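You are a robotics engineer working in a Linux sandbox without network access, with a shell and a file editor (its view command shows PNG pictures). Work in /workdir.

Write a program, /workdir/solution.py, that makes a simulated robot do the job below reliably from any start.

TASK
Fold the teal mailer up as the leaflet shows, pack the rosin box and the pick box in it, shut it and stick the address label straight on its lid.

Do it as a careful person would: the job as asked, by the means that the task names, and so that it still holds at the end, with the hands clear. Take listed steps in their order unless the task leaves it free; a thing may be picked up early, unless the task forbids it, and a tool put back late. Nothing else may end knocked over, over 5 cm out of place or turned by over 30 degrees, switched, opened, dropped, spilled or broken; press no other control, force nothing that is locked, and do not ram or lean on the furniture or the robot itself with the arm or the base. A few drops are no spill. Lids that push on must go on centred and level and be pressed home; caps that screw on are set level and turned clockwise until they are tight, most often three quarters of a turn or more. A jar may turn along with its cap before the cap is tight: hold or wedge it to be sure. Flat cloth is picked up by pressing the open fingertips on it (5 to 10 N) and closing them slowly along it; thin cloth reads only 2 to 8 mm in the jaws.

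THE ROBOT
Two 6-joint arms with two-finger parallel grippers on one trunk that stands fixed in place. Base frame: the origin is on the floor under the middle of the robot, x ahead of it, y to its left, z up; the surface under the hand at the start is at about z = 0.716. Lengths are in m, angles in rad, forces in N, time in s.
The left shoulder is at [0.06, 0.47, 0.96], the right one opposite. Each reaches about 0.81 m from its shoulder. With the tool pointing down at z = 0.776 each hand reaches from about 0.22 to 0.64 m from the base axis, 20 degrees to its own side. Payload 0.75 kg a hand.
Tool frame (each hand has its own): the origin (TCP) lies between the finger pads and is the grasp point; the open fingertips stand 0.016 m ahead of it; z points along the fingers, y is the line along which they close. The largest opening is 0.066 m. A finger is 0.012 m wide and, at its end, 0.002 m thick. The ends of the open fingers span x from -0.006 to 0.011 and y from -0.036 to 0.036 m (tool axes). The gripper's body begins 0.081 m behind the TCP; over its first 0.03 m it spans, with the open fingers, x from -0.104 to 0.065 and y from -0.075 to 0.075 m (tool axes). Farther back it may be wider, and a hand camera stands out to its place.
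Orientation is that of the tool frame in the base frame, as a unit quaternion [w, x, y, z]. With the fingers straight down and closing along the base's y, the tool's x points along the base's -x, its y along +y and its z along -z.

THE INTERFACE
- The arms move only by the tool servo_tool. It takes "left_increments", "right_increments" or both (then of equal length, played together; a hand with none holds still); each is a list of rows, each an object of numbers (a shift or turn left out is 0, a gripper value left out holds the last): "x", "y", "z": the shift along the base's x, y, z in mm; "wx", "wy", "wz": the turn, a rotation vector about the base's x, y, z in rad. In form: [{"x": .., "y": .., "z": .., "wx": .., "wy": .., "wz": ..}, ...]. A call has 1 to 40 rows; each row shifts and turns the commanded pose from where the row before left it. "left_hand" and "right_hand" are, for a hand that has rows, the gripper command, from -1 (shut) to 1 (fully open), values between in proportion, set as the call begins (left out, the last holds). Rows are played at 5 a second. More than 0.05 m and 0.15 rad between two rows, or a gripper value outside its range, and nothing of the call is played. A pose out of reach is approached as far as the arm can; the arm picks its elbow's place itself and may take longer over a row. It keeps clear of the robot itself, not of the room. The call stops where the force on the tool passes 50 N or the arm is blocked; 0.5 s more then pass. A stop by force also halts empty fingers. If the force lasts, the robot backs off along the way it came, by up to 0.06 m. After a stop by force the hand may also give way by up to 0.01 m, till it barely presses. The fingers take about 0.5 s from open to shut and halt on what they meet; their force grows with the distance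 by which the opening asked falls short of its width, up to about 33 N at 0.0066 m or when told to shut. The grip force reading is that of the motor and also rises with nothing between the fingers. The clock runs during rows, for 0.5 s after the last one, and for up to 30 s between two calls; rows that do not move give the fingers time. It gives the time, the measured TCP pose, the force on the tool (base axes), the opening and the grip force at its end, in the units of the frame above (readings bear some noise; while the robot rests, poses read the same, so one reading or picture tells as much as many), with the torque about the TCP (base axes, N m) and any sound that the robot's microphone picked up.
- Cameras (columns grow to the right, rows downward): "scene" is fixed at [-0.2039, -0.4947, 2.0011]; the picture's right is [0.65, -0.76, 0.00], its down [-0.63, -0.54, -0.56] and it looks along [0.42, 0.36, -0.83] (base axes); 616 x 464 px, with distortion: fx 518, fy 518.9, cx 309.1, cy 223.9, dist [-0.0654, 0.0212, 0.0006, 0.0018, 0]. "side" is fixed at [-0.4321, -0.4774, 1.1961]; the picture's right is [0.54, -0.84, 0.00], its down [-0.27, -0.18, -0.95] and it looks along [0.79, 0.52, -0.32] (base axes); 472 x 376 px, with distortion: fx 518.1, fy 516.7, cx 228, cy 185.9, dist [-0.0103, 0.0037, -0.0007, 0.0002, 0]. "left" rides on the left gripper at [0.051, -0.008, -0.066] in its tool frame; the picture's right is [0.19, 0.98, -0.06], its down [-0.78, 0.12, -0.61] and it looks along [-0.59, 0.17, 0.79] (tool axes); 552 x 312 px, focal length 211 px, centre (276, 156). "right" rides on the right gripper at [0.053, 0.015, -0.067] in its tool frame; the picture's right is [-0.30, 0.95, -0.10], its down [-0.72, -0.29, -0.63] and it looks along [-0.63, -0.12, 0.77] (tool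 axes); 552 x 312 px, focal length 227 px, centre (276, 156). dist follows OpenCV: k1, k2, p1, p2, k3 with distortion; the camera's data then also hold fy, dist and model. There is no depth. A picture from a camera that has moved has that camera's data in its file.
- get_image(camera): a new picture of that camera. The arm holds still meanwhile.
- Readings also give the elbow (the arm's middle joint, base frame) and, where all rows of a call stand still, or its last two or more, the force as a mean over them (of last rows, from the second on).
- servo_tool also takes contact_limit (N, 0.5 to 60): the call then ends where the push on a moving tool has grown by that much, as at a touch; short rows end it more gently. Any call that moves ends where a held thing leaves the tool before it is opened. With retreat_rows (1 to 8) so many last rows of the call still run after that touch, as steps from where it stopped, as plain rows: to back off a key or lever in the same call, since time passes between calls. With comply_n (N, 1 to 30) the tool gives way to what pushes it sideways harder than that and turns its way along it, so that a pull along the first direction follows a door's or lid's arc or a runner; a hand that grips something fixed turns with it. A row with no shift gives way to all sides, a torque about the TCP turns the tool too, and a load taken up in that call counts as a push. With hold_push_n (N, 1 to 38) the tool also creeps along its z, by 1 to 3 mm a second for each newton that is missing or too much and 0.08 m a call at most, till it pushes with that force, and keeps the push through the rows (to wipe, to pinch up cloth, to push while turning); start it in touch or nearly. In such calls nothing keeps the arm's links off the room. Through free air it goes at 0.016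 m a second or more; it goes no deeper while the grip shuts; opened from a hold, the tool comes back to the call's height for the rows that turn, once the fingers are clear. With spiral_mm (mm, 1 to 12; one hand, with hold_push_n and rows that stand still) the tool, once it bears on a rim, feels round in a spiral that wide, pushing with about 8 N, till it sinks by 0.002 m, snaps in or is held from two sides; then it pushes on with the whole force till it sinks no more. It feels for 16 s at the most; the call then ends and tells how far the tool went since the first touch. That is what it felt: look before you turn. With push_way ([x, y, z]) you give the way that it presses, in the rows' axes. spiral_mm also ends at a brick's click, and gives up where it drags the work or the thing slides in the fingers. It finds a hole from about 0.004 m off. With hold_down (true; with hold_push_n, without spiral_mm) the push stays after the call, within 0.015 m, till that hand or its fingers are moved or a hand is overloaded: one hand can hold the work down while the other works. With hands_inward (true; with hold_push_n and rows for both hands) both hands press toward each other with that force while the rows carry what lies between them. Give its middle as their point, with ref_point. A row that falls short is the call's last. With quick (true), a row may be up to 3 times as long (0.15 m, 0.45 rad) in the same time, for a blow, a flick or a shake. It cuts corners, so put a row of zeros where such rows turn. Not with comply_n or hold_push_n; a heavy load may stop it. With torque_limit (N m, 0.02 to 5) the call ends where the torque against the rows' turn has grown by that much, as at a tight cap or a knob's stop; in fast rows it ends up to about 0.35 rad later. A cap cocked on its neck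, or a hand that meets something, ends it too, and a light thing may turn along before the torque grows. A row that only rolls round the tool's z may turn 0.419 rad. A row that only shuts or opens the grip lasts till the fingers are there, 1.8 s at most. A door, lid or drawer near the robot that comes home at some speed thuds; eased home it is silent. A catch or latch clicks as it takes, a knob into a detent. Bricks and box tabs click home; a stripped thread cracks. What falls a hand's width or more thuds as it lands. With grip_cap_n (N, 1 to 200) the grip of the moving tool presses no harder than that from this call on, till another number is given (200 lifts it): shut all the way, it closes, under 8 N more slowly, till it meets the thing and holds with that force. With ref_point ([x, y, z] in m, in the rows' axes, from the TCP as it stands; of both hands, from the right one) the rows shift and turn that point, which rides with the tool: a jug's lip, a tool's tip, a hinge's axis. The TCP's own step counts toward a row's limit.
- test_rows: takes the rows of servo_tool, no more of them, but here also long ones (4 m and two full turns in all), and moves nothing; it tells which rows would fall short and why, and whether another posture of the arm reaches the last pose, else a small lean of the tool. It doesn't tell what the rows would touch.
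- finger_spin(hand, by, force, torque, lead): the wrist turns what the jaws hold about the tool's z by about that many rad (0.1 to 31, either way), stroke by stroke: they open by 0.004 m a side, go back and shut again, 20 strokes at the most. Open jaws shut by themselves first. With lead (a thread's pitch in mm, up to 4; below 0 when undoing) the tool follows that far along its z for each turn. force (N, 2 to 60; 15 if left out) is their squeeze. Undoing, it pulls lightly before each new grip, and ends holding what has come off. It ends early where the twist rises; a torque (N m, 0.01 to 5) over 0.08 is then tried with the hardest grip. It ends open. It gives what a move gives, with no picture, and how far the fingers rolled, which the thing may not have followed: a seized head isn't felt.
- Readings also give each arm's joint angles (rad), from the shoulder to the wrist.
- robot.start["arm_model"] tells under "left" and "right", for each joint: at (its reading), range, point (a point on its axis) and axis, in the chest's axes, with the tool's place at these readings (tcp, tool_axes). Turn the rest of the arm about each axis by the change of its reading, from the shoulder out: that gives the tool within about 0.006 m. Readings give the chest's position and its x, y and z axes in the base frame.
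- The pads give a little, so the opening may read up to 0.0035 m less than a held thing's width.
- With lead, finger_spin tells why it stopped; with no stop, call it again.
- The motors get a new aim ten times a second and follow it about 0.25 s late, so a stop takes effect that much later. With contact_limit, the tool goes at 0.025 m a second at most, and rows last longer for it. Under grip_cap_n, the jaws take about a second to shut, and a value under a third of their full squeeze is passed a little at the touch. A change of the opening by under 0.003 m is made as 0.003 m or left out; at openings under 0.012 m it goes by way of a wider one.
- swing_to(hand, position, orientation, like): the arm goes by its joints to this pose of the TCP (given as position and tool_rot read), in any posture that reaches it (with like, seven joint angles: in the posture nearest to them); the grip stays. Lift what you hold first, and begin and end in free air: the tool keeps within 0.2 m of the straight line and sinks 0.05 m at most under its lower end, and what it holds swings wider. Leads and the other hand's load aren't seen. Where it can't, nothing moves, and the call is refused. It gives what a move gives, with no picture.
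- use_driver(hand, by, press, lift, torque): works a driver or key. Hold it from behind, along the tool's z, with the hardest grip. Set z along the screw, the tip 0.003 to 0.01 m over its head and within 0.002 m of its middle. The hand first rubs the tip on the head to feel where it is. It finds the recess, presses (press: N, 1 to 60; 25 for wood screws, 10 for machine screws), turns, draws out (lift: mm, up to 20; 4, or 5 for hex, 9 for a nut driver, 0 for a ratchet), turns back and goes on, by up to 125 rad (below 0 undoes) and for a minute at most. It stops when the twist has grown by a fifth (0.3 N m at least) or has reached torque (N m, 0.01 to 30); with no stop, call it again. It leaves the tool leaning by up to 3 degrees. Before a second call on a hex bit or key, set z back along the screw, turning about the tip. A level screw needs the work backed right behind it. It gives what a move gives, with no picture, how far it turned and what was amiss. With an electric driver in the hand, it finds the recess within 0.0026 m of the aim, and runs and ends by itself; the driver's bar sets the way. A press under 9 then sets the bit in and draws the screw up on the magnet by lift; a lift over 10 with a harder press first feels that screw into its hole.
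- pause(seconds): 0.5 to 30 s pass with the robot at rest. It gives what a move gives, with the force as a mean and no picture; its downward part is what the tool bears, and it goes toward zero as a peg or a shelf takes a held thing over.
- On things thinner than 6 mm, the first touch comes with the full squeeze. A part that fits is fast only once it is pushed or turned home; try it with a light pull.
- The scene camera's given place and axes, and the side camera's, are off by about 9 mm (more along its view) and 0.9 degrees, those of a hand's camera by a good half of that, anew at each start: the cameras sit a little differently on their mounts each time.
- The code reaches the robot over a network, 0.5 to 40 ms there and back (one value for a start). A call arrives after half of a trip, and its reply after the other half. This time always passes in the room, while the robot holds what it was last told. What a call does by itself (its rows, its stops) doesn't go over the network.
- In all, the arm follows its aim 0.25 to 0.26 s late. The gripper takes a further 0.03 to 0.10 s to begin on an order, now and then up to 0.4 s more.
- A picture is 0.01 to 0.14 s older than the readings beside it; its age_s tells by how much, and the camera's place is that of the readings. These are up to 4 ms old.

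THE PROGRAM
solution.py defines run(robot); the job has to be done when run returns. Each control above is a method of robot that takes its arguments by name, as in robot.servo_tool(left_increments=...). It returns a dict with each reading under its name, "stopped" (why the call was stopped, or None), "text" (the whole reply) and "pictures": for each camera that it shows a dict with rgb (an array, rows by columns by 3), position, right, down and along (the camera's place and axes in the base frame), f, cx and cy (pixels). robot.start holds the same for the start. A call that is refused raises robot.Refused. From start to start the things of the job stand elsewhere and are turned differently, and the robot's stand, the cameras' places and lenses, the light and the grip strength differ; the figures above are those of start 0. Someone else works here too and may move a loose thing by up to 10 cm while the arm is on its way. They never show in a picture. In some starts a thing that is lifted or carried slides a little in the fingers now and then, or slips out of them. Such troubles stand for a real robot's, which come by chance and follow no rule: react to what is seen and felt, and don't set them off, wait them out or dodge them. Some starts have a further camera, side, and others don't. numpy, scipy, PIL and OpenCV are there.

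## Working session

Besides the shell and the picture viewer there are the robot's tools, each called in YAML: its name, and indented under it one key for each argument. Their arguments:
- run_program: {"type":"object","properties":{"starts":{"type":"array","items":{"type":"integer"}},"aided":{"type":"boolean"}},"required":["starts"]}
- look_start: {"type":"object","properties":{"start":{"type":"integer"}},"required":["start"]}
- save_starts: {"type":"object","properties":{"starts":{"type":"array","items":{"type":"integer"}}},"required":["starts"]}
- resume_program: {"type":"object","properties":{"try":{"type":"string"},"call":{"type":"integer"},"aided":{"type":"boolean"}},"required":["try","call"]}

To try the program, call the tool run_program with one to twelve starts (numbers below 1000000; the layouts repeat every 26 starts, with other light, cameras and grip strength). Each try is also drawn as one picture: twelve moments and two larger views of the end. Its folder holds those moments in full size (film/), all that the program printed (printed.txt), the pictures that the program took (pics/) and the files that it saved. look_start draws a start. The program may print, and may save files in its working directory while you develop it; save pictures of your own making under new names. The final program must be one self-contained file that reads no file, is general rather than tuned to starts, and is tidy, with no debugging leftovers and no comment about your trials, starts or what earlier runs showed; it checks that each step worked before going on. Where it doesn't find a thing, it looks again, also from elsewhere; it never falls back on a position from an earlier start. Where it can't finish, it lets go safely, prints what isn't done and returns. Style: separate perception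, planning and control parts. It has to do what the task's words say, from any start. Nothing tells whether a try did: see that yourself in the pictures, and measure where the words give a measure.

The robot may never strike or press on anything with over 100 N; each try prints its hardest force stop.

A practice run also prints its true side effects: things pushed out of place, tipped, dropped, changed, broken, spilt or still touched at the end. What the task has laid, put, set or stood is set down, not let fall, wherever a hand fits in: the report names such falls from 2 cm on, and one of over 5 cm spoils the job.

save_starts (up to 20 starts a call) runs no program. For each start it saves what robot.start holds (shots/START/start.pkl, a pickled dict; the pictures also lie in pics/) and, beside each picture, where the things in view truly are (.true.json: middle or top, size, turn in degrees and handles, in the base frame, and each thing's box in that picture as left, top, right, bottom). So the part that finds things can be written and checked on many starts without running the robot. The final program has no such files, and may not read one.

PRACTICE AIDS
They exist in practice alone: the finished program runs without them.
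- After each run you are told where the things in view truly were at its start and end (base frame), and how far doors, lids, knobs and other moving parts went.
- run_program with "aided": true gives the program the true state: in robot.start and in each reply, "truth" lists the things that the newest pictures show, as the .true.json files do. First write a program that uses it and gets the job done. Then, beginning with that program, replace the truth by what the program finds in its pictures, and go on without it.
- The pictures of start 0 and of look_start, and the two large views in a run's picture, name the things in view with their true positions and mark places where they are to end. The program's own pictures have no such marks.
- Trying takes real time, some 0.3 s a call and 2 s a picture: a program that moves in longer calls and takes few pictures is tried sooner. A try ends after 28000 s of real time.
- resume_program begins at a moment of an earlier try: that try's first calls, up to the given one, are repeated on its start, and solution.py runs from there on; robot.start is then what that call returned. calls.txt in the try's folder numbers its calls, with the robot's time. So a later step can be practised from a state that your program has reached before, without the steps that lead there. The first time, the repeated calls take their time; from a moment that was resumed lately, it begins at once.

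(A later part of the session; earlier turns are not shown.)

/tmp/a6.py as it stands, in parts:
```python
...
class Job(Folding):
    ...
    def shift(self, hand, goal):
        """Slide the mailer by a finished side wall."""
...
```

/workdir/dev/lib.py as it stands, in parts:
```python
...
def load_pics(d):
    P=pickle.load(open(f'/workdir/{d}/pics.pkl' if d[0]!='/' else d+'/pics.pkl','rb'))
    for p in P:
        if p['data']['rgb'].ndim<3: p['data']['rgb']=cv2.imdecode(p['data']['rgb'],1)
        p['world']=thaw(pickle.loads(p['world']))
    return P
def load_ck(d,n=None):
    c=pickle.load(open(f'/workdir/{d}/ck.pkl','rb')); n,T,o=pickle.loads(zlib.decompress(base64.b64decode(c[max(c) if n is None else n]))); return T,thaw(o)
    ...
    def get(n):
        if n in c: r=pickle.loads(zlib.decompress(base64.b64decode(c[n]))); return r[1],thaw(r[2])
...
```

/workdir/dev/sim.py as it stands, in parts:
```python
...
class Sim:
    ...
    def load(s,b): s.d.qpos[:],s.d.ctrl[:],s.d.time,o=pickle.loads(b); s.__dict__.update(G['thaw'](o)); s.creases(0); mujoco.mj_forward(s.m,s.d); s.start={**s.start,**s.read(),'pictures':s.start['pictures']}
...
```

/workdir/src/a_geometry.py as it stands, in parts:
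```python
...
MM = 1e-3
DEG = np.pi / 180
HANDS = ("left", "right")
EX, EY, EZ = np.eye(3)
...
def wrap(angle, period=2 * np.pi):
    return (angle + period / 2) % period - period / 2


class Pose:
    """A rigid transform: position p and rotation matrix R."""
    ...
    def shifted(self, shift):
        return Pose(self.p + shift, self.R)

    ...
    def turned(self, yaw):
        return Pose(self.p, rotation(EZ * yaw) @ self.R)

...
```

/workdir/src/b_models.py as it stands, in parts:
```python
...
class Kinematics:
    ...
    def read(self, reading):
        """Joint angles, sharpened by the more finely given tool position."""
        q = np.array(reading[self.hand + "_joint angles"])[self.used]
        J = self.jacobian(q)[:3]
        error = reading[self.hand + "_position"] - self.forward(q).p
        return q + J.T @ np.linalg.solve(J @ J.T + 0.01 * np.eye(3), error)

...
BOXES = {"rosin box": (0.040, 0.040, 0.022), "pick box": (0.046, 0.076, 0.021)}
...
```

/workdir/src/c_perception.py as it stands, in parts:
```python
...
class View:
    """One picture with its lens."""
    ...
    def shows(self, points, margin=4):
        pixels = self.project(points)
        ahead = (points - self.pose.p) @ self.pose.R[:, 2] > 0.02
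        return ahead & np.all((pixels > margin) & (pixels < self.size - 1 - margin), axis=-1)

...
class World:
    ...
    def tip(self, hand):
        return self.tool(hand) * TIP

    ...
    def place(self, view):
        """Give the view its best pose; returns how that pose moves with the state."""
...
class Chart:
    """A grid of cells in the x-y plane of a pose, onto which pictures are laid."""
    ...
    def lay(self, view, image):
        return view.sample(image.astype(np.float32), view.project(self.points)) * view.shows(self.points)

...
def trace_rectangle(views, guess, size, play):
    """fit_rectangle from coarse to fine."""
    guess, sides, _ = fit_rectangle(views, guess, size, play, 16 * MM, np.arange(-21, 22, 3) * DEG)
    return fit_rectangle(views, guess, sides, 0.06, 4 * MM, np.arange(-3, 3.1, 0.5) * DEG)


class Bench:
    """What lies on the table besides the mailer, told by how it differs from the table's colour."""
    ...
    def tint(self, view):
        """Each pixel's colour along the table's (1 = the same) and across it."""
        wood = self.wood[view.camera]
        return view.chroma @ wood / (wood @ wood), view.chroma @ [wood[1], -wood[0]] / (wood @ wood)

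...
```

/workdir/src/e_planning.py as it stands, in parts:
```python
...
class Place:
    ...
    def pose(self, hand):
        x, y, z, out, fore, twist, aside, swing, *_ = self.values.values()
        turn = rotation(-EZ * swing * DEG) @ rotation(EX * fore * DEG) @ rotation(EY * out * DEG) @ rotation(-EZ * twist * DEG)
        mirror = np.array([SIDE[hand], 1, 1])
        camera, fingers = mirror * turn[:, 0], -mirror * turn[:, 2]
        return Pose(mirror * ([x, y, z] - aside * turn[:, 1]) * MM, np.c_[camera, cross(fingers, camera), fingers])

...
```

View /workdir/v/a.png

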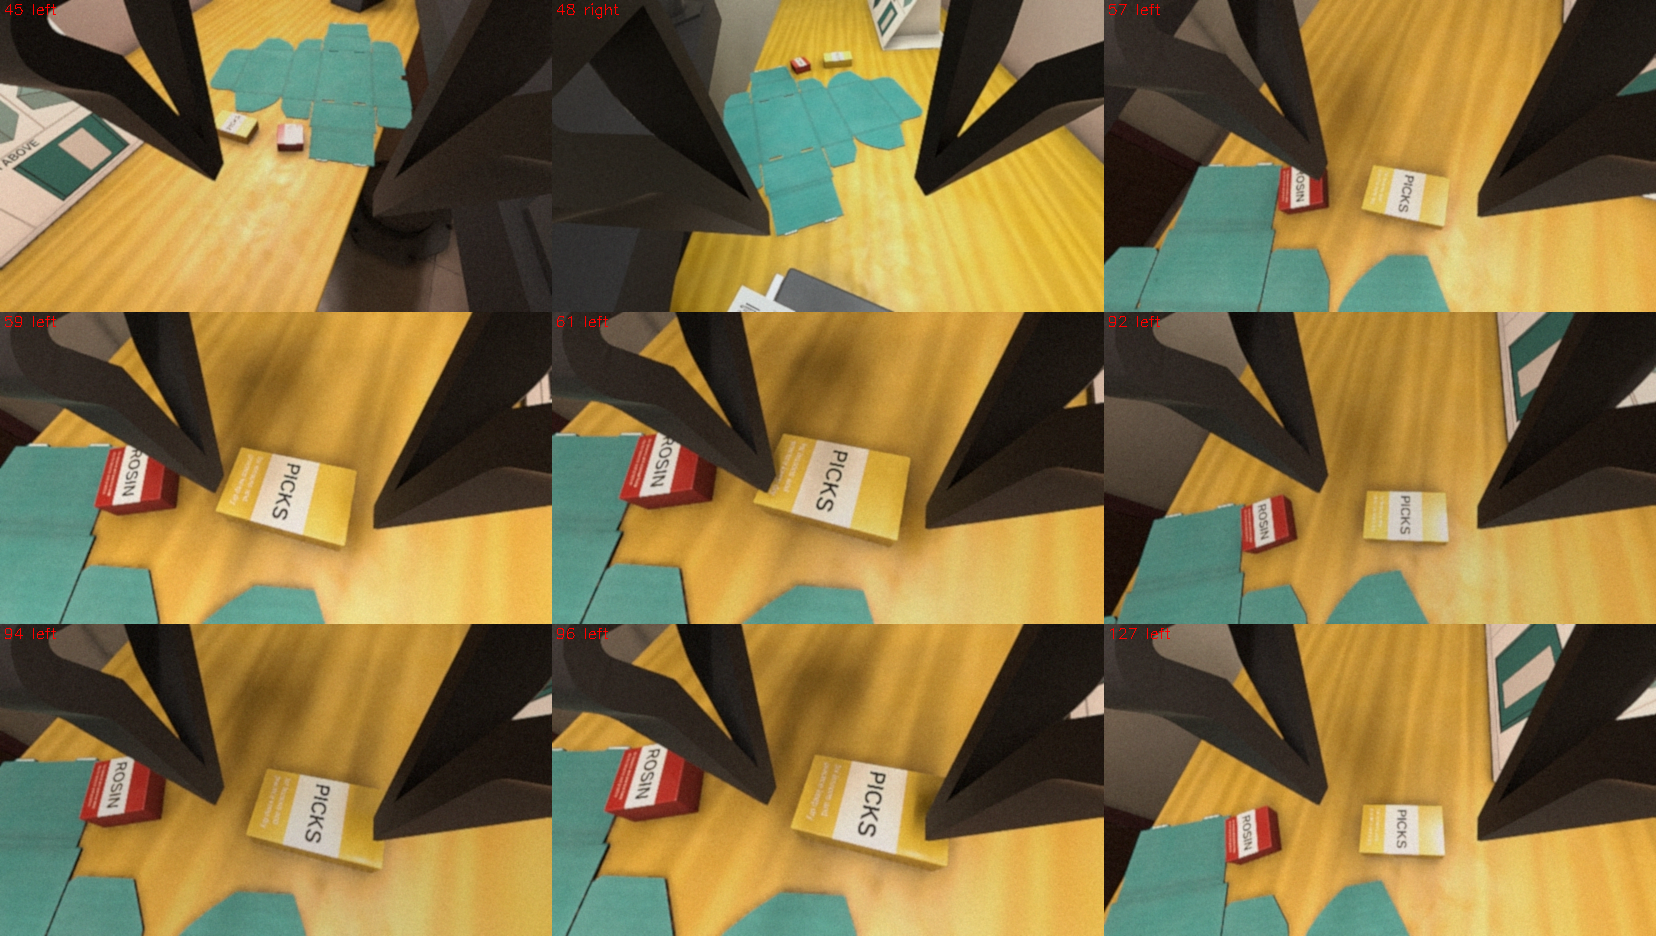

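```bash
cd /workdir; grep -n "BOXES\b.*=\|^FEEDER\|^LABEL\|^STAND\|^DECK" src/b_models.py; sed -n '/^class View/,/^class World/p' src/c_perception.py; cat dev/lib.py; ls runs | tr '\n' ' '; ls dev
```

```text
184:BOXES = {"rosin box": (0.040, 0.040, 0.022), "pick box": (0.046, 0.076, 0.021)}
185:LABEL = (0.060, 0.085)
186:FEEDER = (0.120, 0.118, 0.075)
187:LABEL_ON_FEEDER = Pose([0, -0.040, FEEDER[2]])
188:STAND = (0.420, 0.193, 0.265)
189:STAND_SLANT = 28 * DEG
190:DECK = (0.352, 1.3, 0.830)  # the block that bears the arms, around the base frame's origin
class View:
    """One picture with its lens."""

    def __init__(self, camera, data):
        self.camera = camera
        self.rgb = cv2.GaussianBlur(np.asarray(data["rgb"], np.float32), (0, 0), 0.7)
        self.focal = np.array([data["f"], data.get("fy", data["f"])], float)
        self.centre = np.array([data["cx"], data["cy"]], float)
        if "dist" in data:
            lens = np.array([[self.focal[0], 0, self.centre[0]], [0, self.focal[1], self.centre[1]], [0, 0, 1]])
            self.rgb = cv2.undistort(self.rgb, lens, np.asarray(data["dist"], float))
        u, _, vt = np.linalg.svd(np.c_[data["right"], data["down"], data["along"]])
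        self.stated = Pose(data["position"], u @ vt)
        self.pose = self.stated
        self.size = np.array(self.rgb.shape[1::-1])

    def project(self, points):
        local = (points - self.pose.p) @ self.pose.R
        return self.centre + self.focal * local[..., :2] / np.maximum(local[..., 2:], 1e-3)

    def rays(self, pixels):
        flat = (np.asarray(pixels, float) - self.centre) / self.focal
        return np.concatenate([flat, np.ones_like(flat[..., :1])], axis=-1) @ self.pose.R.T

    def on_level(self, pixels, height):
        rays = self.rays(pixels)
        return self.pose.p + rays * (height - self.pose.p[2]) / np.minimum(rays[..., 2:], -1e-3)

    def shows(self, points, margin=4):
        pixels = self.project(points)
        ahead = (points - self.pose.p) @ self.pose.R[:, 2] > 0.02
        return ahead & np.all((pixels > margin) & (pixels < self.size - 1 - margin), axis=-1)

    def across(self, points, tangents, outwards):
        """Pixels of edge points, the edges' outward normals there, and pixels per metre along these."""
        pixels = self.project(points)
        along = unit(self.project(points + 1e-4 * tangents) - pixels)
        normals = np.c_[along[:, 1], -along[:, 0]]
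        normals *= np.where(np.sum((self.project(points + 1e-4 * outwards) - pixels) * normals, 1) < 0, -1, 1)[:, None]
        slopes = np.stack([np.sum((self.project(points + 1e-5 * e) - pixels) * normals, 1) / 1e-5
                           for e in (EX, EY, EZ)], axis=1)
        return pixels, normals, slopes

    def silhouette(self, outlines):
        """A mask, at half the picture's size, of these convex outlines."""
        mask = np.zeros(self.rgb[::2, ::2].shape[:2], np.uint8)
        for corners in outlines:
            depth = (corners - self.pose.p) @ self.pose.R[:, 2] - 0.01
            if depth.min() < 0:
                after, beyond = np.roll(corners, -1, axis=0), np.roll(depth, -1)
                cuts = corners + (after - corners) * (depth / (depth - beyond + 1e-12))[:, None]
                corners = np.vstack([corners[depth > 0], cuts[depth * beyond < 0]])
            if len(corners):
                cv2.fillConvexPoly(mask, cv2.convexHull((8 * self.project(corners)).astype(np.int32)), 1, shift=4)
        return mask

    @staticmethod
    def sample(image, pixels):
        return map_coordinates(image, [pixels[..., 1], pixels[..., 0]], order=1, mode="nearest")

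    @cached_property
    def brightness(self):
        return self.rgb.max(axis=2)

    @cached_property
    def teal_excess(self):
        return self.rgb @ np.float32([-1, 0.65, 0.35])

    @cached_property
    def tealness(self):
        return self.teal_excess / (self.teal_excess + 2 * self.rgb[..., 0] + 30)

    @cached_property
    def teal_votes(self):
        """1 where the card shows, -1 where the table or the like does, 0 where the dark robot may hide either."""
        return (self.tealness > 0.12).astype(np.float32) - ((self.tealness < -0.03) & (self.brightness > 80))

    @cached_property
    def teal_shares(self):
        beside_deck = self.silhouette([rectangle(DECK) + DECK[2] * EZ]) == 0
        return beside_deck * self.teal_votes[::2, ::2] / (np.sum(self.teal_votes > 0) / 4 + 500)

    @cached_property
    def chroma(self):
        return -np.diff(np.log(self.rgb + 4), axis=2)


def find_steps(view, pixels, normals, reach, signal, inside, outside):
    """Along each normal, the offset at which the signal drops from an inside to an outside pixel."""
    offsets = np.arange(-np.ceil(reach.max()) - 3, np.ceil(reach.max()) + 3.1, 0.5)
    lines = pixels[:, None] + offsets[None, :, None] * normals[:, None]
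    drop = -gaussian_filter1d(view.sample(signal, lines), 1.5, axis=1, order=1)
    fits = np.roll(view.sample(inside.astype(np.float32), lines) > 0.5, 6, axis=1)
    fits &= np.roll(view.sample(outside.astype(np.float32), lines) > 0.5, -6, axis=1)
    fits &= (np.abs(offsets) <= reach[:, None]) & np.all((lines > 2) & (lines < view.size - 3), axis=2)
    fits &= (drop >= np.roll(drop, 1, axis=1)) & (drop >= np.roll(drop, -1, axis=1)) & (drop > 0.5)
    best = (drop * fits * np.exp(-(offsets / reach[:, None]) ** 2)).argmax(axis=1).clip(1, len(offsets) - 2)
    rows = np.arange(len(pixels))
    before, peak, after = drop[rows, best - 1], drop[rows, best], drop[rows, best + 1]
    refined = offsets[best] + 0.25 * np.clip((before - after) / (before - 2 * peak + after - 1e-9), -2, 2)
    return refined, fits[rows, best]


def panel_edges(spacing=4 * MM):
    """Samples of the panels' edges: panel index, point, tangent and outward direction."""
    rows = []
    for index, panel in enumerate(PANELS.values()):
        for a, b in zip(panel.outline, np.roll(panel.outline, -1, axis=0)):
            length, tangent = np.linalg.norm(b - a), unit(b - a)
            rows += [(index, a + along * tangent, tangent, cross(tangent, EZ))
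                     for along in np.arange(2.5 * MM, length - 2 * MM, spacing)]
    return tuple(np.array(column) for column in zip(*rows))


EDGES = panel_edges()


def card_points(creases):
    poses = panel_poses(Pose(), creases)
    return np.vstack([poses[name](EDGES[1][EDGES[0] == index]) for index, name in enumerate(PANELS)])


def card_hits(poses, origin, targets):
    """For rays from origin through the targets: how far (target = 1) each meets card, else infinity."""
    nearest = np.full(len(targets), np.inf)
    for name, panel in PANELS.items():
        to_flat = poses[name].inverse()
        start = to_flat(origin)
        rays = to_flat(targets) - start
        reach = -start[2] / np.where(np.abs(rays[:, 2]) < 1e-9, 1e-9, rays[:, 2])
        hits = start[:2] + reach[:, None] * rays[:, :2]
        corners = panel.outline[:, :2]
        sides = np.roll(corners, -1, axis=0) - corners
        relative = hits[:, None] - corners
        inside = np.all(sides[:, 0] * relative[..., 1] - sides[:, 1] * relative[..., 0] >= 0, axis=1)
        nearest = np.where(inside & (reach > 0), np.minimum(nearest, reach), nearest)
    return nearest


class World:
import glob,pickle,sys,json,os
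src=''.join(open(f).read() for f in sorted(glob.glob('/workdir/src/*.py')))+open('/workdir/dev/devlib.py').read()
exec(compile(src,'all','exec'),globals())
def load_pics(d):
    P=pickle.load(open(f'/workdir/{d}/pics.pkl' if d[0]!='/' else d+'/pics.pkl','rb'))
    for p in P:
        if p['data']['rgb'].ndim<3: p['data']['rgb']=cv2.imdecode(p['data']['rgb'],1)
        p['world']=thaw(pickle.loads(p['world']))
    return P
def load_ck(d,n=None):
    c=pickle.load(open(f'/workdir/{d}/ck.pkl','rb')); n,T,o=pickle.loads(zlib.decompress(base64.b64decode(c[max(c) if n is None else n]))); return T,thaw(o)
def views_of(d):
    P=load_pics(d); T,j=load_ck(d); W=j.world; out=[]
    for p in P:
        v=View(p['camera'],p['data']); w=p['world']; s=W.state.copy()
        for h in HANDS: s[W.at[h,'drift']]=0
        w.state=s; w.place(v); v.n=p['n']; out.append(v)
    return out,W,T
S12=(0,2,3,5,6,7,13,15,16,19,23,25)

def allck(d):
    c=pickle.load(open(f'{d}/ck.pkl','rb'))
    def get(n):
        if n in c: r=pickle.loads(zlib.decompress(base64.b64decode(c[n]))); return r[1],thaw(r[2])
    return get,sorted(c)
003_start0 004_start0 005_start4 006_start13 006_start20 007_start13 008_start13 009_start13 010_start13 011_start13 012_start13 013_start13 014_start13 015_start13 016_start13 017_start13 018_start13 019_start13 020_start13 021_start13 022_start13 023_start13 024_start13 025_start13 026_start13 027_start13 028_start13 029_start13 030_start13 031_start13 032_start13 033_start13 034_start13 035_start13 036_start13 037_start13 038_start13 039_start13 040_start13 041_start13 042_start13 043_start13 044_start9 045_start9 046_start9 047_start9 048_start9 049_start9 050_start9 051_start9 052_start9 053_start9 054_start9 055_start9 056_start0 056_start13 056_start15 056_start16 056_start19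 056_start2 056_start23 056_start25 056_start3 056_start5 056_start6 056_start7 058_start13 058_start2 058_start20 058_start3 058_start6 058_start9 059_start13 059_start2 059_start23 059_start3 059_start6 059_start7 060_start6 061_start6 062_start2 063_start0 063_start13 063_start19 063_start2 063_start23 063_start3 063_start6 063_start7 064_start2 065_start2 066_start2 067_start2 067_start20 067_start23 067_start3 068_start13 069_start13 070_start13 071_start13 072_start13 073_start13 074_start13 075_start26 075_start28 075_start29 075_start31 075_start40 075_start45 075_start46 075_start49 076_start28 077_start28 an1.py
an2.py
an3.py
an4.py
an5.py
an6.py
an7.py
b.sh
bench.pkl
build.sh
c.py
cam.py
common.py
devlib.py
dry.py
e0.py
e1.py
e2.py
e3.py
e4.py
e5.py
e6.py
e7.py
e8.py
e9.py
ed.py
f.sh
fit0.py
ft.py
g.sh
geo.py
hinge.py
ik.py
kin.py
l.sh
lab.py
lab.sh
lay.py
lay2.py
lib.py
mont.py
obs.pkl
ortho.py
pics.py
rect.py
s.sh
s0.sh
show.sh
sim.py
starts.py
sum.sh
tbench.py
tbox.py
tfeed.py
tforce.py
thold.py
thyp.py
tpinch.py
tplan.py
tq.py
tsurvey.py
v.sh
x.sh
xlib.py
```

```bash
cd /workdir && cat dev/common.py
```

```text
def sync(w,spread=1): w.assume_creases({n:SPY.T['teal mailer '+t]['now'] for n,t in TN.items() if 'teal mailer '+t in SPY.T},spread)
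def now(n): return SPY.T['teal mailer '+TN[n]]['now']
def pp(p): return f"{iv(p.p[:2]*1e3)}/{p.yaw/DEG:.0f}" if p else '-'
def traced(cls,name,show=None):
    f=getattr(cls,name)
    def g(self,*a,**k):
        if not isinstance(self,Rehearsal): SPY.p('#',SPY.n,name,*[pp(x) if isinstance(x,Pose) else x for x in (*a,*k.values()) if isinstance(x,(str,Pose))]); autock(self.arms)
        return f(self,*a,**k)
    g.__name__=name; setattr(cls,name,g)
def steps(j,last=99):
    while j.agenda() and j.done<last: j.do_next_step()
def begin(robot,quick=True):
    global plan_stations
    for n in 'raise_back_wall fold_back_wall fold_front_wall fold_ears fold_side pinch square_front lock_side fold_tuck fold_wing shut_lid'.split(): traced(Folding,n)
    for n in 'drag take_box put_box pack lay_label press_label find_label nudge_feeder'.split(): traced(Handling,n)
    for n in 'look_around recover'.split(): traced(Job,n)
    ps,note,init=plan_stations,Bench.note,Trouble.__init__
    def plan_stations(*a):
        r=ps(*a)
        if r[0][0]: SPY.p('  plan',*[h[0].upper()+(pp(s) if s else '') for s,h in r])
        return r
    def _note(self,name,found,least):
        t=SPY.T.get({'feeder':'address label'}.get(name,name)); p=found[1]*LABEL_ON_FEEDER if name=='feeder' else found[1]
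        if least!=.35 or found[0]>.28 and t and np.linalg.norm((p.p-t['centre'])[:2])>.015: SPY.p('  note',name,f'{found[0]:.2f}',pp(p),*([f"err {iv((p.p-t['centre'])*1e3)}/{wrap(p.yaw/DEG-t['yaw'],90):.0f}"] if t else []))
        return note(self,name,found,least)
    survey=Hands.survey
    def _survey(self,*h,**k):
        r=survey(self,*h,**k)
        if 'teal mailer' in SPY.T:
            bad={n:now(n) for n,t in TN.items() if 'teal mailer '+t in SPY.T and abs(now(n)-self.angle(n))>(25 if n[-3:] in('ear','top','ner') else 8)}
            if bad: SPY.p('  WRONG',*[f'{SHORT[n]} {self.angle(n):.0f} is {v:.0f}' for n,v in bad.items()])
        else: SPY.p('  est',pp(self.world.mailer),*[f'{SHORT[n]}={self.angle(n):.0f}' for n in TN if abs(self.angle(n))>3])
        return r
    def _init(self,*a):
        init(self,*a); SPY.p('TROUBLE',SPY.n,*a,'<',*[f.name for f in traceback.extract_stack()[::-1] if f.name not in 'g _init check move _move go fly settle reach'.split()][:2])
    Bench.note,Hands.survey,Trouble.__init__=_note,_survey,_init
    j=restore() if 'STATE' in globals() else Job(robot)
    SPY.job=j; SPY.world=j.world; return j
def ft(j,h):
    w=j.world; t=w.mailer.inverse()*w.tip(h); o=w.opening[h]/2; SPY.p('   tips',(t([[0,-o,0],[0,o,0]])*1e3).round(1).tolist(),'ff',j.arms.reading[h+'_finger_force'])
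```

```bash
cd /workdir && cat dev/tbox.py | head -30; grep -n "PICS\|pics" dev/devlib.py | head; grep -l "take_box" runs/0[567]*/log.txt | tr '\n' ' '
```

```text
exec(open('/workdir/dev/lib.py').read())
def groups(P):
    g=[]
    for p in P:
        if g and p['n']!=g[-1]['n']+1: yield g; g=[]
        g.append(p)
    yield g
def V(p):
    v=View(p['camera'],p['data']); p['world'].place(v); return v
for d in sys.argv[1:]:
    P=load_pics(d); T,j=load_ck(d); B=j.bench; L=open(d+'/log.txt').read(); seen=set()
    def res(name,vs,T):
        s,p=B.match_box(name,vs); e=np.linalg.norm((p.p-T[name]['centre'])[:2])*1e3
        return f'{s*100:.0f}'+('' if e<22 else f'!{e:.0f}' if e<125 else 'X')
    for m in re.finditer(r'# (\d+) look_around',L):
        ps=[p for p in P if int(m[1])<p['n']<=int(m[1])+14+len(j.world.fixed)]; T=ps[-1]['truth']; key=tuple(np.round([T[n]['centre'] for n in BOXES],2).ravel())
        if key in seen: continue
        seen.add(key); vs=[V(p) for p in ps]
        for name in BOXES: print(d[-10:],m[1],name[0],res(name,vs,T),'|',*[res(name,[v],T) for v in vs if v.camera in HANDS])
    G=[g for g in groups(P) if len(g)==len(j.world.fixed)+2 and g[0]['n']>50][::3]
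    for name in BOXES: print('    parked',name[0],*[res(name,[V(p) for p in g],g[-1]['truth']) for g in G])
10:        s.robot=robot; s.start=robot.start; s.Refused=robot.Refused; s.n=0; s.f=open('log.txt','w'); s.T={}; s.world=None; s.pics=[]; s.take(robot.start); s.goal={}; s.old=[]; s.wid={}
33:        if s.world is not None: s.pics.append(dict(n=s.n,camera=camera,data={**r['pictures'][camera],'rgb':cv2.imencode('.png',r['pictures'][camera]['rgb'])[1]},world=pickle.dumps(freeze(s.world)),truth=dict(s.T)))
114:        pickle.dump(SPY.pics,open('pics.pkl','wb'))
runs/058_start13/log.txt runs/058_start2/log.txt runs/058_start20/log.txt runs/058_start3/log.txt runs/058_start6/log.txt runs/058_start9/log.txt runs/059_start13/log.txt runs/059_start2/log.txt runs/059_start23/log.txt runs/059_start3/log.txt runs/059_start6/log.txt runs/059_start7/log.txt runs/063_start0/log.txt runs/063_start13/log.txt runs/063_start19/log.txt runs/063_start2/log.txt runs/063_start23/log.txt runs/063_start3/log.txt runs/063_start6/log.txt runs/063_start7/log.txt runs/075_start26/log.txt runs/075_start28/log.txt runs/075_start29/log.txt runs/075_start31/log.txt runs/075_start40/log.txt runs/075_start45/log.txt runs/075_start46/log.txt runs/075_start49/log.txt 
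```

```bash
cd /workdir && cat > dev/mkbox.py <<'EOF'
exec(open('/workdir/dev/lib.py').read())
out=[]
for d in sorted(glob.glob('runs/058*')+glob.glob('runs/059*')+glob.glob('runs/063*')+glob.glob('runs/075*')+sum([glob.glob('runs/'+a+'*') for a in sys.argv[1:]],[])):
    try: P=load_pics(d); T,j=load_ck(d)
    except Exception as e: print(d,repr(e)); continue
    k=0
    for p in P:
        if p['camera'] not in HANDS or p['n']<45: continue
        v=View(p['camera'],p['data']); p['world'].place(v); tip=p['world'].tip(p['camera'])
        for name in BOXES:
            t=p['truth'].get(name)
            if t and np.linalg.norm(tip.p[:2]-t['centre'][:2])<.045 and tip.p[2]-t['centre'][2]<.135 and tip.R[2,2]<-.95:
                out.append(dict(d=d,n=p['n'],camera=p['camera'],data=p['data'],pose=(v.pose.p,v.pose.R),name=name,t=t,table=j.world.table,wood=j.bench.wood,h=tip.p[2]-j.world.table)); k+=1
    print(d[5:],k,end='; ')
pickle.dump(out,open('/tmp/box.pkl','wb'))
print(len(out)); print(out[0]['t'])
EOF
python3 dev/mkbox.py 2>&1 | tail -5
```

```text
058_start13 14; 058_start2 5; 058_start20 12; 058_start3 6; 058_start6 4; 058_start9 4; 059_start13 3; 059_start2 9; 059_start23 7; 059_start3 6; 059_start6 6; 059_start7 6; 063_start0 6; 063_start13 11; 063_start19 14; 063_start2 17; 063_start23 6; 063_start3 14; 063_start6 17; 063_start7 18; 075_start26 14; 075_start28 25; 075_start29 19; 075_start31 19; 075_start40 20; 075_start45 9; 075_start46 15; 075_start49 14; 320
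{'name': 'pick box', 'centre': [0.398, 0.339, 0.735], 'size': [0.048, 0.08, 0.019], 'yaw': 32.0, 'tilt': 0, 'foot_top_z': [0.726, 0.745]}
```

```bash
cd /workdir && cat > dev/boxlib.py <<'EOF'
exec(open('/workdir/dev/lib.py').read())
D=pickle.load(open('/tmp/box.pkl','rb'))
def mk(s):
    v=View(s['camera'],s['data']); v.pose=Pose(*s['pose']); B=Bench.__new__(Bench); B.wood=s['wood']; B.things={}
    t=s['t']; return v,B,Pose([*t['centre'][:2],t['foot_top_z'][0]]).turned(t['yaw']*DEG)
EOF
cat > /tmp/t.py <<'EOF'
exec(open('/workdir/dev/boxlib.py').read())
out=[]
for s in D[::4][:80]:
    v,B,T=mk(s); ch=Chart(T.shifted(BOXES[s['name']][2]*EZ),(.036,.055),1*MM)
    im=np.dstack([ch.lay(v,v.rgb[...,c]) for c in (2,1,0)]); w=np.clip(1-ch.lay(v,B.tint(v)[0]),0,1)*255
    out.append(np.hstack([im,np.dstack([w]*3)]).astype('u1'))
cv2.imwrite('v/a.png',np.vstack([np.hstack(out[i:i+10]) for i in range(0,80,10)]))
print({(s['name'][0],tuple(s['t']['size'])) for s in D})
EOF
python3 /tmp/t.py
```

```text
{('p', (0.045, 0.075, 0.02)), ('p', (0.048, 0.08, 0.019)), ('r', (0.037, 0.037, 0.021)), ('r', (0.043, 0.043, 0.024)), ('p', (0.042, 0.071, 0.019)), ('p', (0.049, 0.081, 0.02)), ('p', (0.043, 0.071, 0.021)), ('r', (0.039, 0.039, 0.021)), ('r', (0.038, 0.038, 0.023)), ('r', (0.043, 0.043, 0.023)), ('p', (0.044, 0.073, 0.019)), ('r', (0.04, 0.04, 0.021)), ('r', (0.043, 0.043, 0.022)), ('r', (0.042, 0.042, 0.024)), ('r', (0.042, 0.042, 0.021)), ('p', (0.046, 0.077, 0.019)), ('r', (0.042, 0.042, 0.023)), ('p', (0.047, 0.078, 0.02)), ('p', (0.047, 0.078, 0.019)), ('r', (0.041, 0.041, 0.021)), ('p', (0.042, 0.071, 0.021))}
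```

View /workdir/v/a.png

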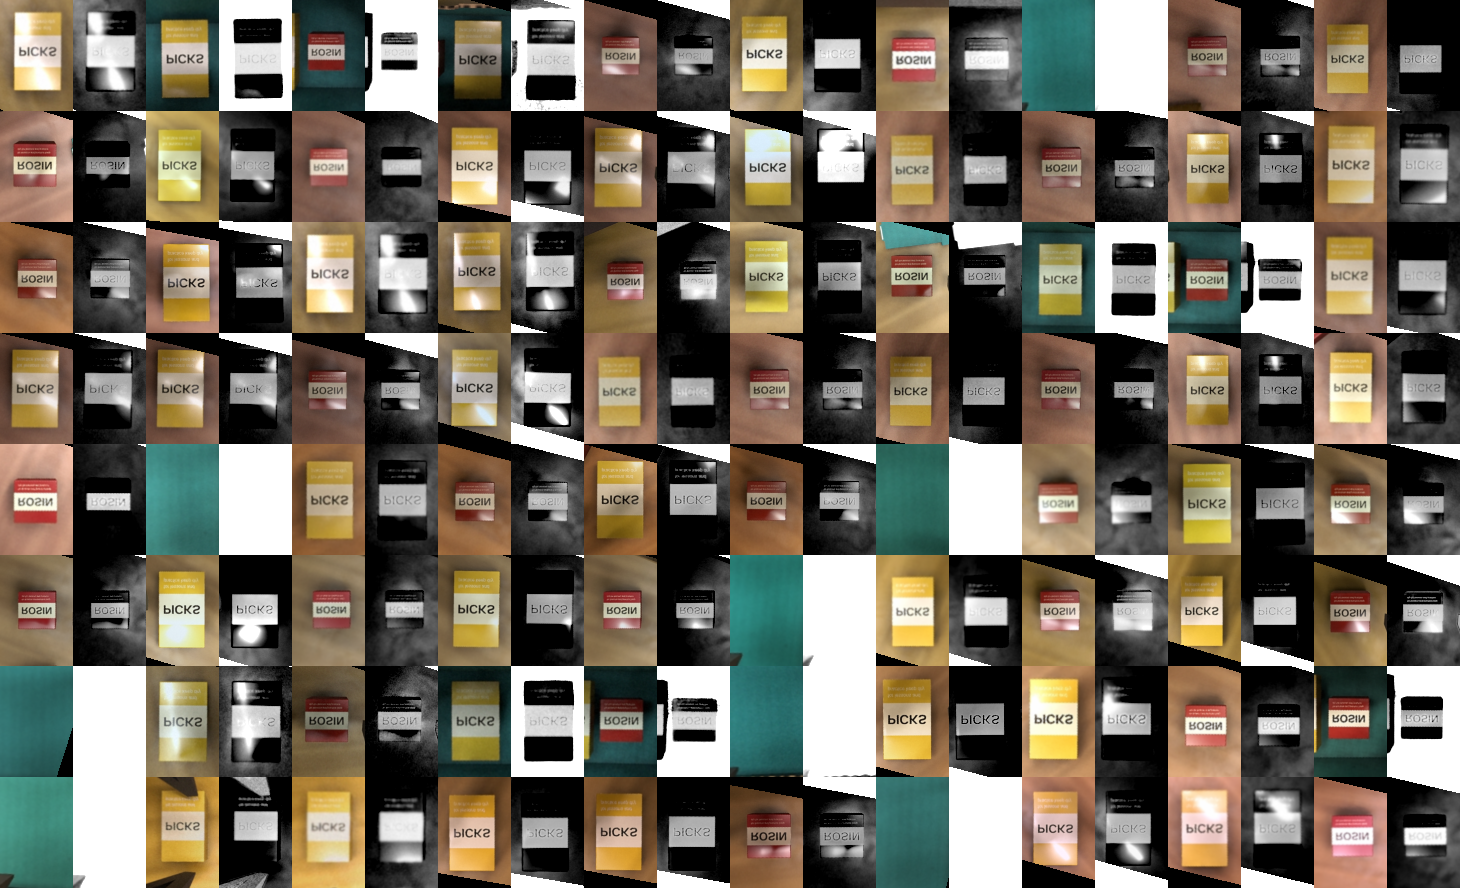

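```bash
cd /workdir && cat > /tmp/t.py <<'EOF'
exec(open('/workdir/dev/boxlib.py').read())
import time
def edges_of(chart,view):
    colours = np.array([chart.lay(view, channel) for channel in np.moveaxis(np.sqrt(view.rgb), 2, 0)])
    steps = np.linalg.norm(np.gradient(colours, axis=(2, 1)), axis=1) * view.shows(chart.points, 8)
    return np.clip(steps - steps[::-1], 0, 1) ** 0.5
def spot_box(view, guess, size):
    best = (-1, guess)
    width, length = np.array(size[:2]) / (2 * MM)
    strokes = [(0, x, y) for x in (-0.5, 0.5) for y in (-0.2, 0.2)] + [(1, 0, y) for y in (-0.5, -0.19, 0.19, 0.5)]
    for turn in np.arange(-90, 90, 6) * DEG:
        chart = Chart(guess.turned(turn), np.array(size[:2]) / 2 + 0.05, 2 * MM)
        across, along = edges_of(chart, view)
        lines = (cv2.dilate(cv2.blur(across, (1, int(length / 2))), np.ones((1, 3))), cv2.dilate(cv2.blur(along, (int(0.9*width), 1)), np.ones((3, 1))))
        scores = np.mean([np.sqrt(shift(lines[axis], (round(y * length), round(x * width)), order=0).clip(0)) for axis, x, y in strokes], axis=0)**2
        if scores.max() > best[0]:
            best = scores.max(), Pose(chart.points.reshape(-1, 3)[scores.argmax()], guess.turned(turn).R)
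    return best
from scipy.ndimage import shift
rng=np.random.default_rng(0); R=[]; t0=time.time()
for i,s in enumerate(D):
    if i%2 and 'start45' not in s['d']: continue
    v,B,T=mk(s); name=s['name']; size=BOXES[name]; top=T.shifted(size[2]*EZ)
    if Chart(top,(.01,.01),2*MM).lay(v,v.teal_votes).mean()>.5: continue
    g=top.shifted(np.r_[rng.uniform(-.03,.03,2),0]).turned(rng.uniform(-3,3))
    sc,p=spot_box(v,g,size); q,_,plain=trace_rectangle([v],p,size,.13)
    per=90 if name[0]=='r' else 180
    e=lambda p:(np.linalg.norm(p.p-top.p)*1e3,abs(wrap((p.yaw-top.yaw)/DEG,per)))
    a=rng.uniform(0,6.3); sc0,p0=spot_box(v,top.shifted(np.r_[np.cos(a),np.sin(a),0]*.09),size); _,_,pl0=trace_rectangle([v],p0,size,.13)
    R.append((sc,plain,*e(p),*e(q),sc0,pl0,e(p0)[0]))
    if e(q)[0]>5 or e(q)[1]>5 or plain<.33 or sc<.55 or e(p0)[0]>12 and sc0>.5: print(s['d'][5:],s['n'],name[0],f"h{s['h']*1e3:.0f}",np.round(R[-1],2).tolist())
R=np.array(R); print(len(R),time.time()-t0); print(np.percentile(R,[0,5,50,95,100],axis=0).round(2))
EOF
python3 /tmp/t.py
```

```text
058_start13 61 p h126 [0.94, 1.0, 4.07, 1.8, 4.18, 0.7, 0.51, 0.11, 133.9]
058_start13 338 p h126 [0.94, 1.0, 6.71, 0.66, 6.48, 0.34, 0.59, 0.22, 25.76]
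058_start13 354 p h87 [1.0, 1.0, 5.25, 0.58, 4.58, 1.42, 0.64, 0.65, 43.24]
058_start13 387 r h126 [0.94, 0.89, 6.43, 0.95, 6.43, 0.45, 0.43, 0.11, 125.39]
058_start13 403 r h89 [0.98, 0.99, 3.57, 2.85, 3.8, 0.65, 0.54, 0.18, 57.03]
058_start13 409 p h93 [1.0, 1.0, 4.53, 1.34, 5.14, 0.84, 0.52, 1.0, 7.32]
058_start13 436 p h88 [1.0, 1.0, 5.68, 2.93, 5.95, 0.57, 0.59, 0.57, 21.99]
058_start2 96 p h52 [0.99, 1.0, 2.87, 0.79, 1.11, 0.21, 0.53, 1.0, 12.05]
058_start20 347 p h52 [0.99, 1.0, 3.56, 2.2, 3.94, 0.3, 0.52, 0.16, 21.75]
058_start20 370 r h127 [0.92, 0.88, 4.21, 3.3, 5.14, 0.2, 0.43, 0.14, 110.92]
058_start20 386 r h86 [0.99, 1.0, 0.86, 3.66, 0.91, 1.34, 0.56, 0.24, 23.18]
058_start3 59 r h52 [0.87, 0.86, 2.74, 3.4, 2.84, 0.1, 0.92, 0.62, 94.82]
058_start6 59 p h52 [0.93, 0.93, 3.84, 2.38, 4.01, 0.12, 0.5, 0.53, 14.7]
058_start6 71 r h52 [0.95, 0.94, 1.09, 0.04, 2.03, 0.04, 0.53, 0.92, 13.05]
059_start2 57 r h125 [0.92, 0.79, 0.87, 2.94, 0.76, 1.06, 0.92, 1.0, 108.49]
059_start2 61 r h32 [0.9, 0.93, 0.76, 2.58, 0.79, 0.42, 0.87, 0.78, 78.31]
059_start2 269 p h124 [0.94, 1.0, 3.06, 1.78, 2.61, 0.22, 0.57, 1.0, 12.81]
059_start2 273 p h31 [0.97, 0.77, 2.01, 4.32, 2.42, 0.32, 0.54, 0.21, 32.97]
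059_start23 97 p h33 [0.92, 0.7, 2.8, 1.32, 1.74, 1.32, 0.54, 0.28, 121.41]
059_start23 112 r h50 [0.94, 0.93, 3.21, 3.34, 2.94, 1.34, 0.8, 0.6, 145.0]
059_start7 79 r h51 [0.96, 0.9, 1.77, 0.26, 1.93, 0.26, 0.52, 0.23, 100.29]
063_start0 57 p h126 [1.0, 0.99, 6.2, 0.6, 6.17, 0.1, 0.52, 0.99, 5.83]
063_start0 61 p h34 [0.99, 0.99, 7.01, 2.17, 6.7, 0.83, 0.63, 0.34, 31.93]
063_start0 75 r h52 [0.92, 0.88, 5.57, 1.12, 5.86, 2.62, 0.48, 0.13, 120.05]
063_start13 65 p h35 [0.97, 0.89, 5.5, 1.33, 5.06, 0.17, 0.5, 0.88, 17.1]
063_start13 364 p h52 [0.98, 0.99, 5.8, 2.35, 6.26, 0.65, 0.63, 0.99, 9.79]
063_start13 382 p h85 [1.0, 1.0, 3.12, 3.33, 3.47, 2.33, 0.6, 0.19, 29.41]
063_start13 392 r h52 [0.91, 0.89, 5.79, 0.1, 6.35, 0.6, 0.56, 0.34, 24.79]
063_start13 410 r h86 [0.98, 0.91, 6.04, 3.15, 6.36, 0.15, 0.6, 0.68, 59.91]
063_start19 73 r h126 [0.95, 0.85, 1.12, 3.58, 1.57, 0.08, 0.56, 0.74, 14.83]
063_start19 413 r h88 [1.0, 1.0, 3.33, 2.15, 3.33, 1.15, 0.93, 0.54, 50.22]
063_start2 59 r h49 [0.92, 0.92, 0.88, 3.4, 0.25, 0.6, 0.51, 0.78, 79.86]
063_start2 529 r h32 [0.95, 0.87, 1.87, 1.37, 2.28, 0.13, 0.52, 0.86, 13.92]
063_start23 63 p h32 [0.98, 1.0, 1.17, 0.35, 1.32, 0.35, 0.55, 1.0, 16.01]
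063_start3 375 r h34 [0.91, 0.7, 4.94, 1.34, 2.96, 0.84, 0.52, 0.11, 134.1]
063_start6 57 p h126 [0.91, 0.98, 4.35, 2.22, 4.18, 0.22, 0.53, 0.31, 40.15]
063_start6 61 p h34 [0.9, 0.99, 4.65, 2.73, 3.1, 0.23, 0.54, 0.35, 33.2]
063_start6 75 r h51 [0.92, 0.98, 1.86, 2.06, 1.33, 0.06, 0.51, 0.28, 30.99]
063_start6 431 p h126 [0.93, 0.99, 1.03, 0.94, 1.01, 0.56, 0.51, 0.99, 16.27]
063_start6 435 p h34 [0.89, 0.96, 1.06, 0.91, 0.3, 0.41, 0.61, 0.46, 20.84]
063_start6 459 r h127 [0.97, 0.9, 4.72, 0.38, 1.92, 1.38, 0.52, 0.14, 126.0]
063_start6 463 r h35 [0.95, 0.95, 1.7, 4.36, 2.52, 0.36, 0.52, 0.07, 66.53]
063_start7 95 p h127 [1.0, 0.99, 1.15, 0.89, 1.41, 0.11, 0.56, 0.14, 137.38]
063_start7 113 r h52 [0.94, 0.9, 2.32, 3.47, 2.67, 0.47, 0.53, 0.11, 127.94]
075_start26 59 p h54 [1.0, 1.0, 4.4, 1.67, 5.05, 0.33, 0.44, 0.08, 39.28]
075_start26 488 p h53 [1.0, 1.0, 5.56, 2.05, 5.15, 0.05, 0.48, 0.39, 7.88]
075_start26 506 p h87 [1.0, 1.0, 4.35, 2.51, 4.21, 0.01, 0.52, 0.2, 118.39]
075_start26 534 r h87 [1.0, 1.0, 3.55, 1.4, 3.96, 1.1, 0.88, 0.74, 60.73]
075_start28 356 r h125 [0.92, 0.74, 3.72, 2.97, 2.86, 0.53, 0.63, 0.61, 92.43]
075_start28 543 p h51 [1.0, 1.0, 1.08, 1.31, 2.5, 1.69, 0.53, 0.42, 19.54]
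075_start28 561 p h88 [1.0, 1.0, 1.87, 3.11, 1.34, 0.61, 0.58, 0.27, 77.3]
075_start28 589 r h87 [0.99, 1.0, 1.43, 1.84, 1.51, 1.34, 0.93, 0.57, 53.45]
075_start29 517 r h34 [0.96, 0.92, 2.33, 0.21, 2.33, 0.21, 0.52, 0.46, 20.69]
075_start31 73 r h127 [0.96, 0.82, 2.57, 0.75, 2.2, 0.75, 0.53, 0.18, 42.19]
075_start31 77 r h34 [0.89, 0.82, 1.2, 2.03, 2.01, 0.53, 0.54, 0.6, 16.54]
075_start31 579 p h52 [0.94, 1.0, 1.39, 1.24, 0.81, 0.24, 0.55, 0.39, 23.77]
075_start31 597 p h92 [1.0, 1.0, 1.21, 1.74, 1.21, 1.74, 0.6, 0.41, 21.24]
075_start31 607 r h53 [0.96, 0.91, 1.81, 1.98, 1.7, 0.98, 0.5, 0.17, 133.05]
075_start31 625 r h90 [1.0, 1.0, 2.09, 4.73, 1.67, 0.73, 0.57, 0.22, 30.9]
075_start40 57 p h128 [0.99, 1.0, 6.25, 1.29, 5.6, 1.21, 0.45, 1.0, 8.98]
075_start40 61 p h36 [0.99, 0.93, 4.85, 1.21, 5.72, 1.29, 0.38, 0.1, 75.48]
075_start40 75 r h53 [0.97, 0.9, 6.63, 2.44, 6.71, 0.94, 0.43, 0.58, 13.97]
075_start40 397 p h128 [0.98, 1.0, 3.4, 2.03, 5.04, 0.47, 0.39, 1.0, 4.29]
075_start40 401 p h36 [0.99, 0.95, 6.56, 0.89, 6.57, 0.11, 0.39, 0.11, 42.63]
075_start40 461 r h53 [0.93, 0.91, 4.58, 5.26, 5.35, 0.26, 0.53, 0.91, 17.25]
075_start40 479 r h90 [1.0, 1.0, 3.04, 1.85, 2.89, 0.15, 0.53, 0.2, 43.06]
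075_start45 57 p h128 [0.95, 0.83, 6.65, 1.08, 7.16, 0.42, 0.51, 0.65, 18.0]
075_start45 59 p h52 [0.99, 0.98, 6.97, 0.29, 5.97, 0.71, 0.59, 0.31, 87.14]
075_start45 61 p h36 [0.9, 0.84, 6.34, 2.44, 3.38, 0.06, 0.54, 0.66, 13.45]
075_start45 92 p h128 [0.98, 0.98, 6.06, 0.32, 5.56, 0.32, 0.39, 0.09, 20.09]
075_start45 94 p h53 [0.83, 0.58, 5.33, 2.73, 8.51, 0.23, 0.43, 0.23, 12.66]
075_start45 127 p h128 [0.92, 0.99, 5.05, 2.28, 5.55, 0.72, 0.42, 0.99, 4.63]
075_start45 155 p h128 [0.97, 0.97, 6.28, 0.47, 5.28, 0.47, 0.37, 0.06, 48.67]
075_start45 183 p h128 [0.92, 0.99, 6.13, 3.01, 5.63, 0.01, 0.42, 0.13, 7.48]
075_start49 59 p h124 [0.96, 1.0, 6.17, 0.55, 5.71, 0.45, 0.45, 0.15, 6.15]
075_start49 63 p h32 [0.93, 0.84, 4.79, 0.23, 5.23, 0.23, 0.5, 0.34, 7.69]
075_start49 77 r h49 [0.96, 0.89, 7.35, 1.11, 5.23, 2.89, 0.42, 0.65, 12.85]
147 54.674389600753784
[[  0.82   0.36   0.52   0.01   0.25   0.01   0.35   0.06   2.34]
 [  0.85   0.76   1.04   0.26   0.75   0.06   0.39   0.11   3.32]
 [  0.95   0.96   3.12   1.74   2.76   0.46   0.5    0.53  16.78]
 [  1.     1.     6.52   3.55   6.36   1.41   0.74   1.   128.42]
 [  1.     1.     7.35   5.56   8.51   2.89   0.93   1.   147.92]]
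```

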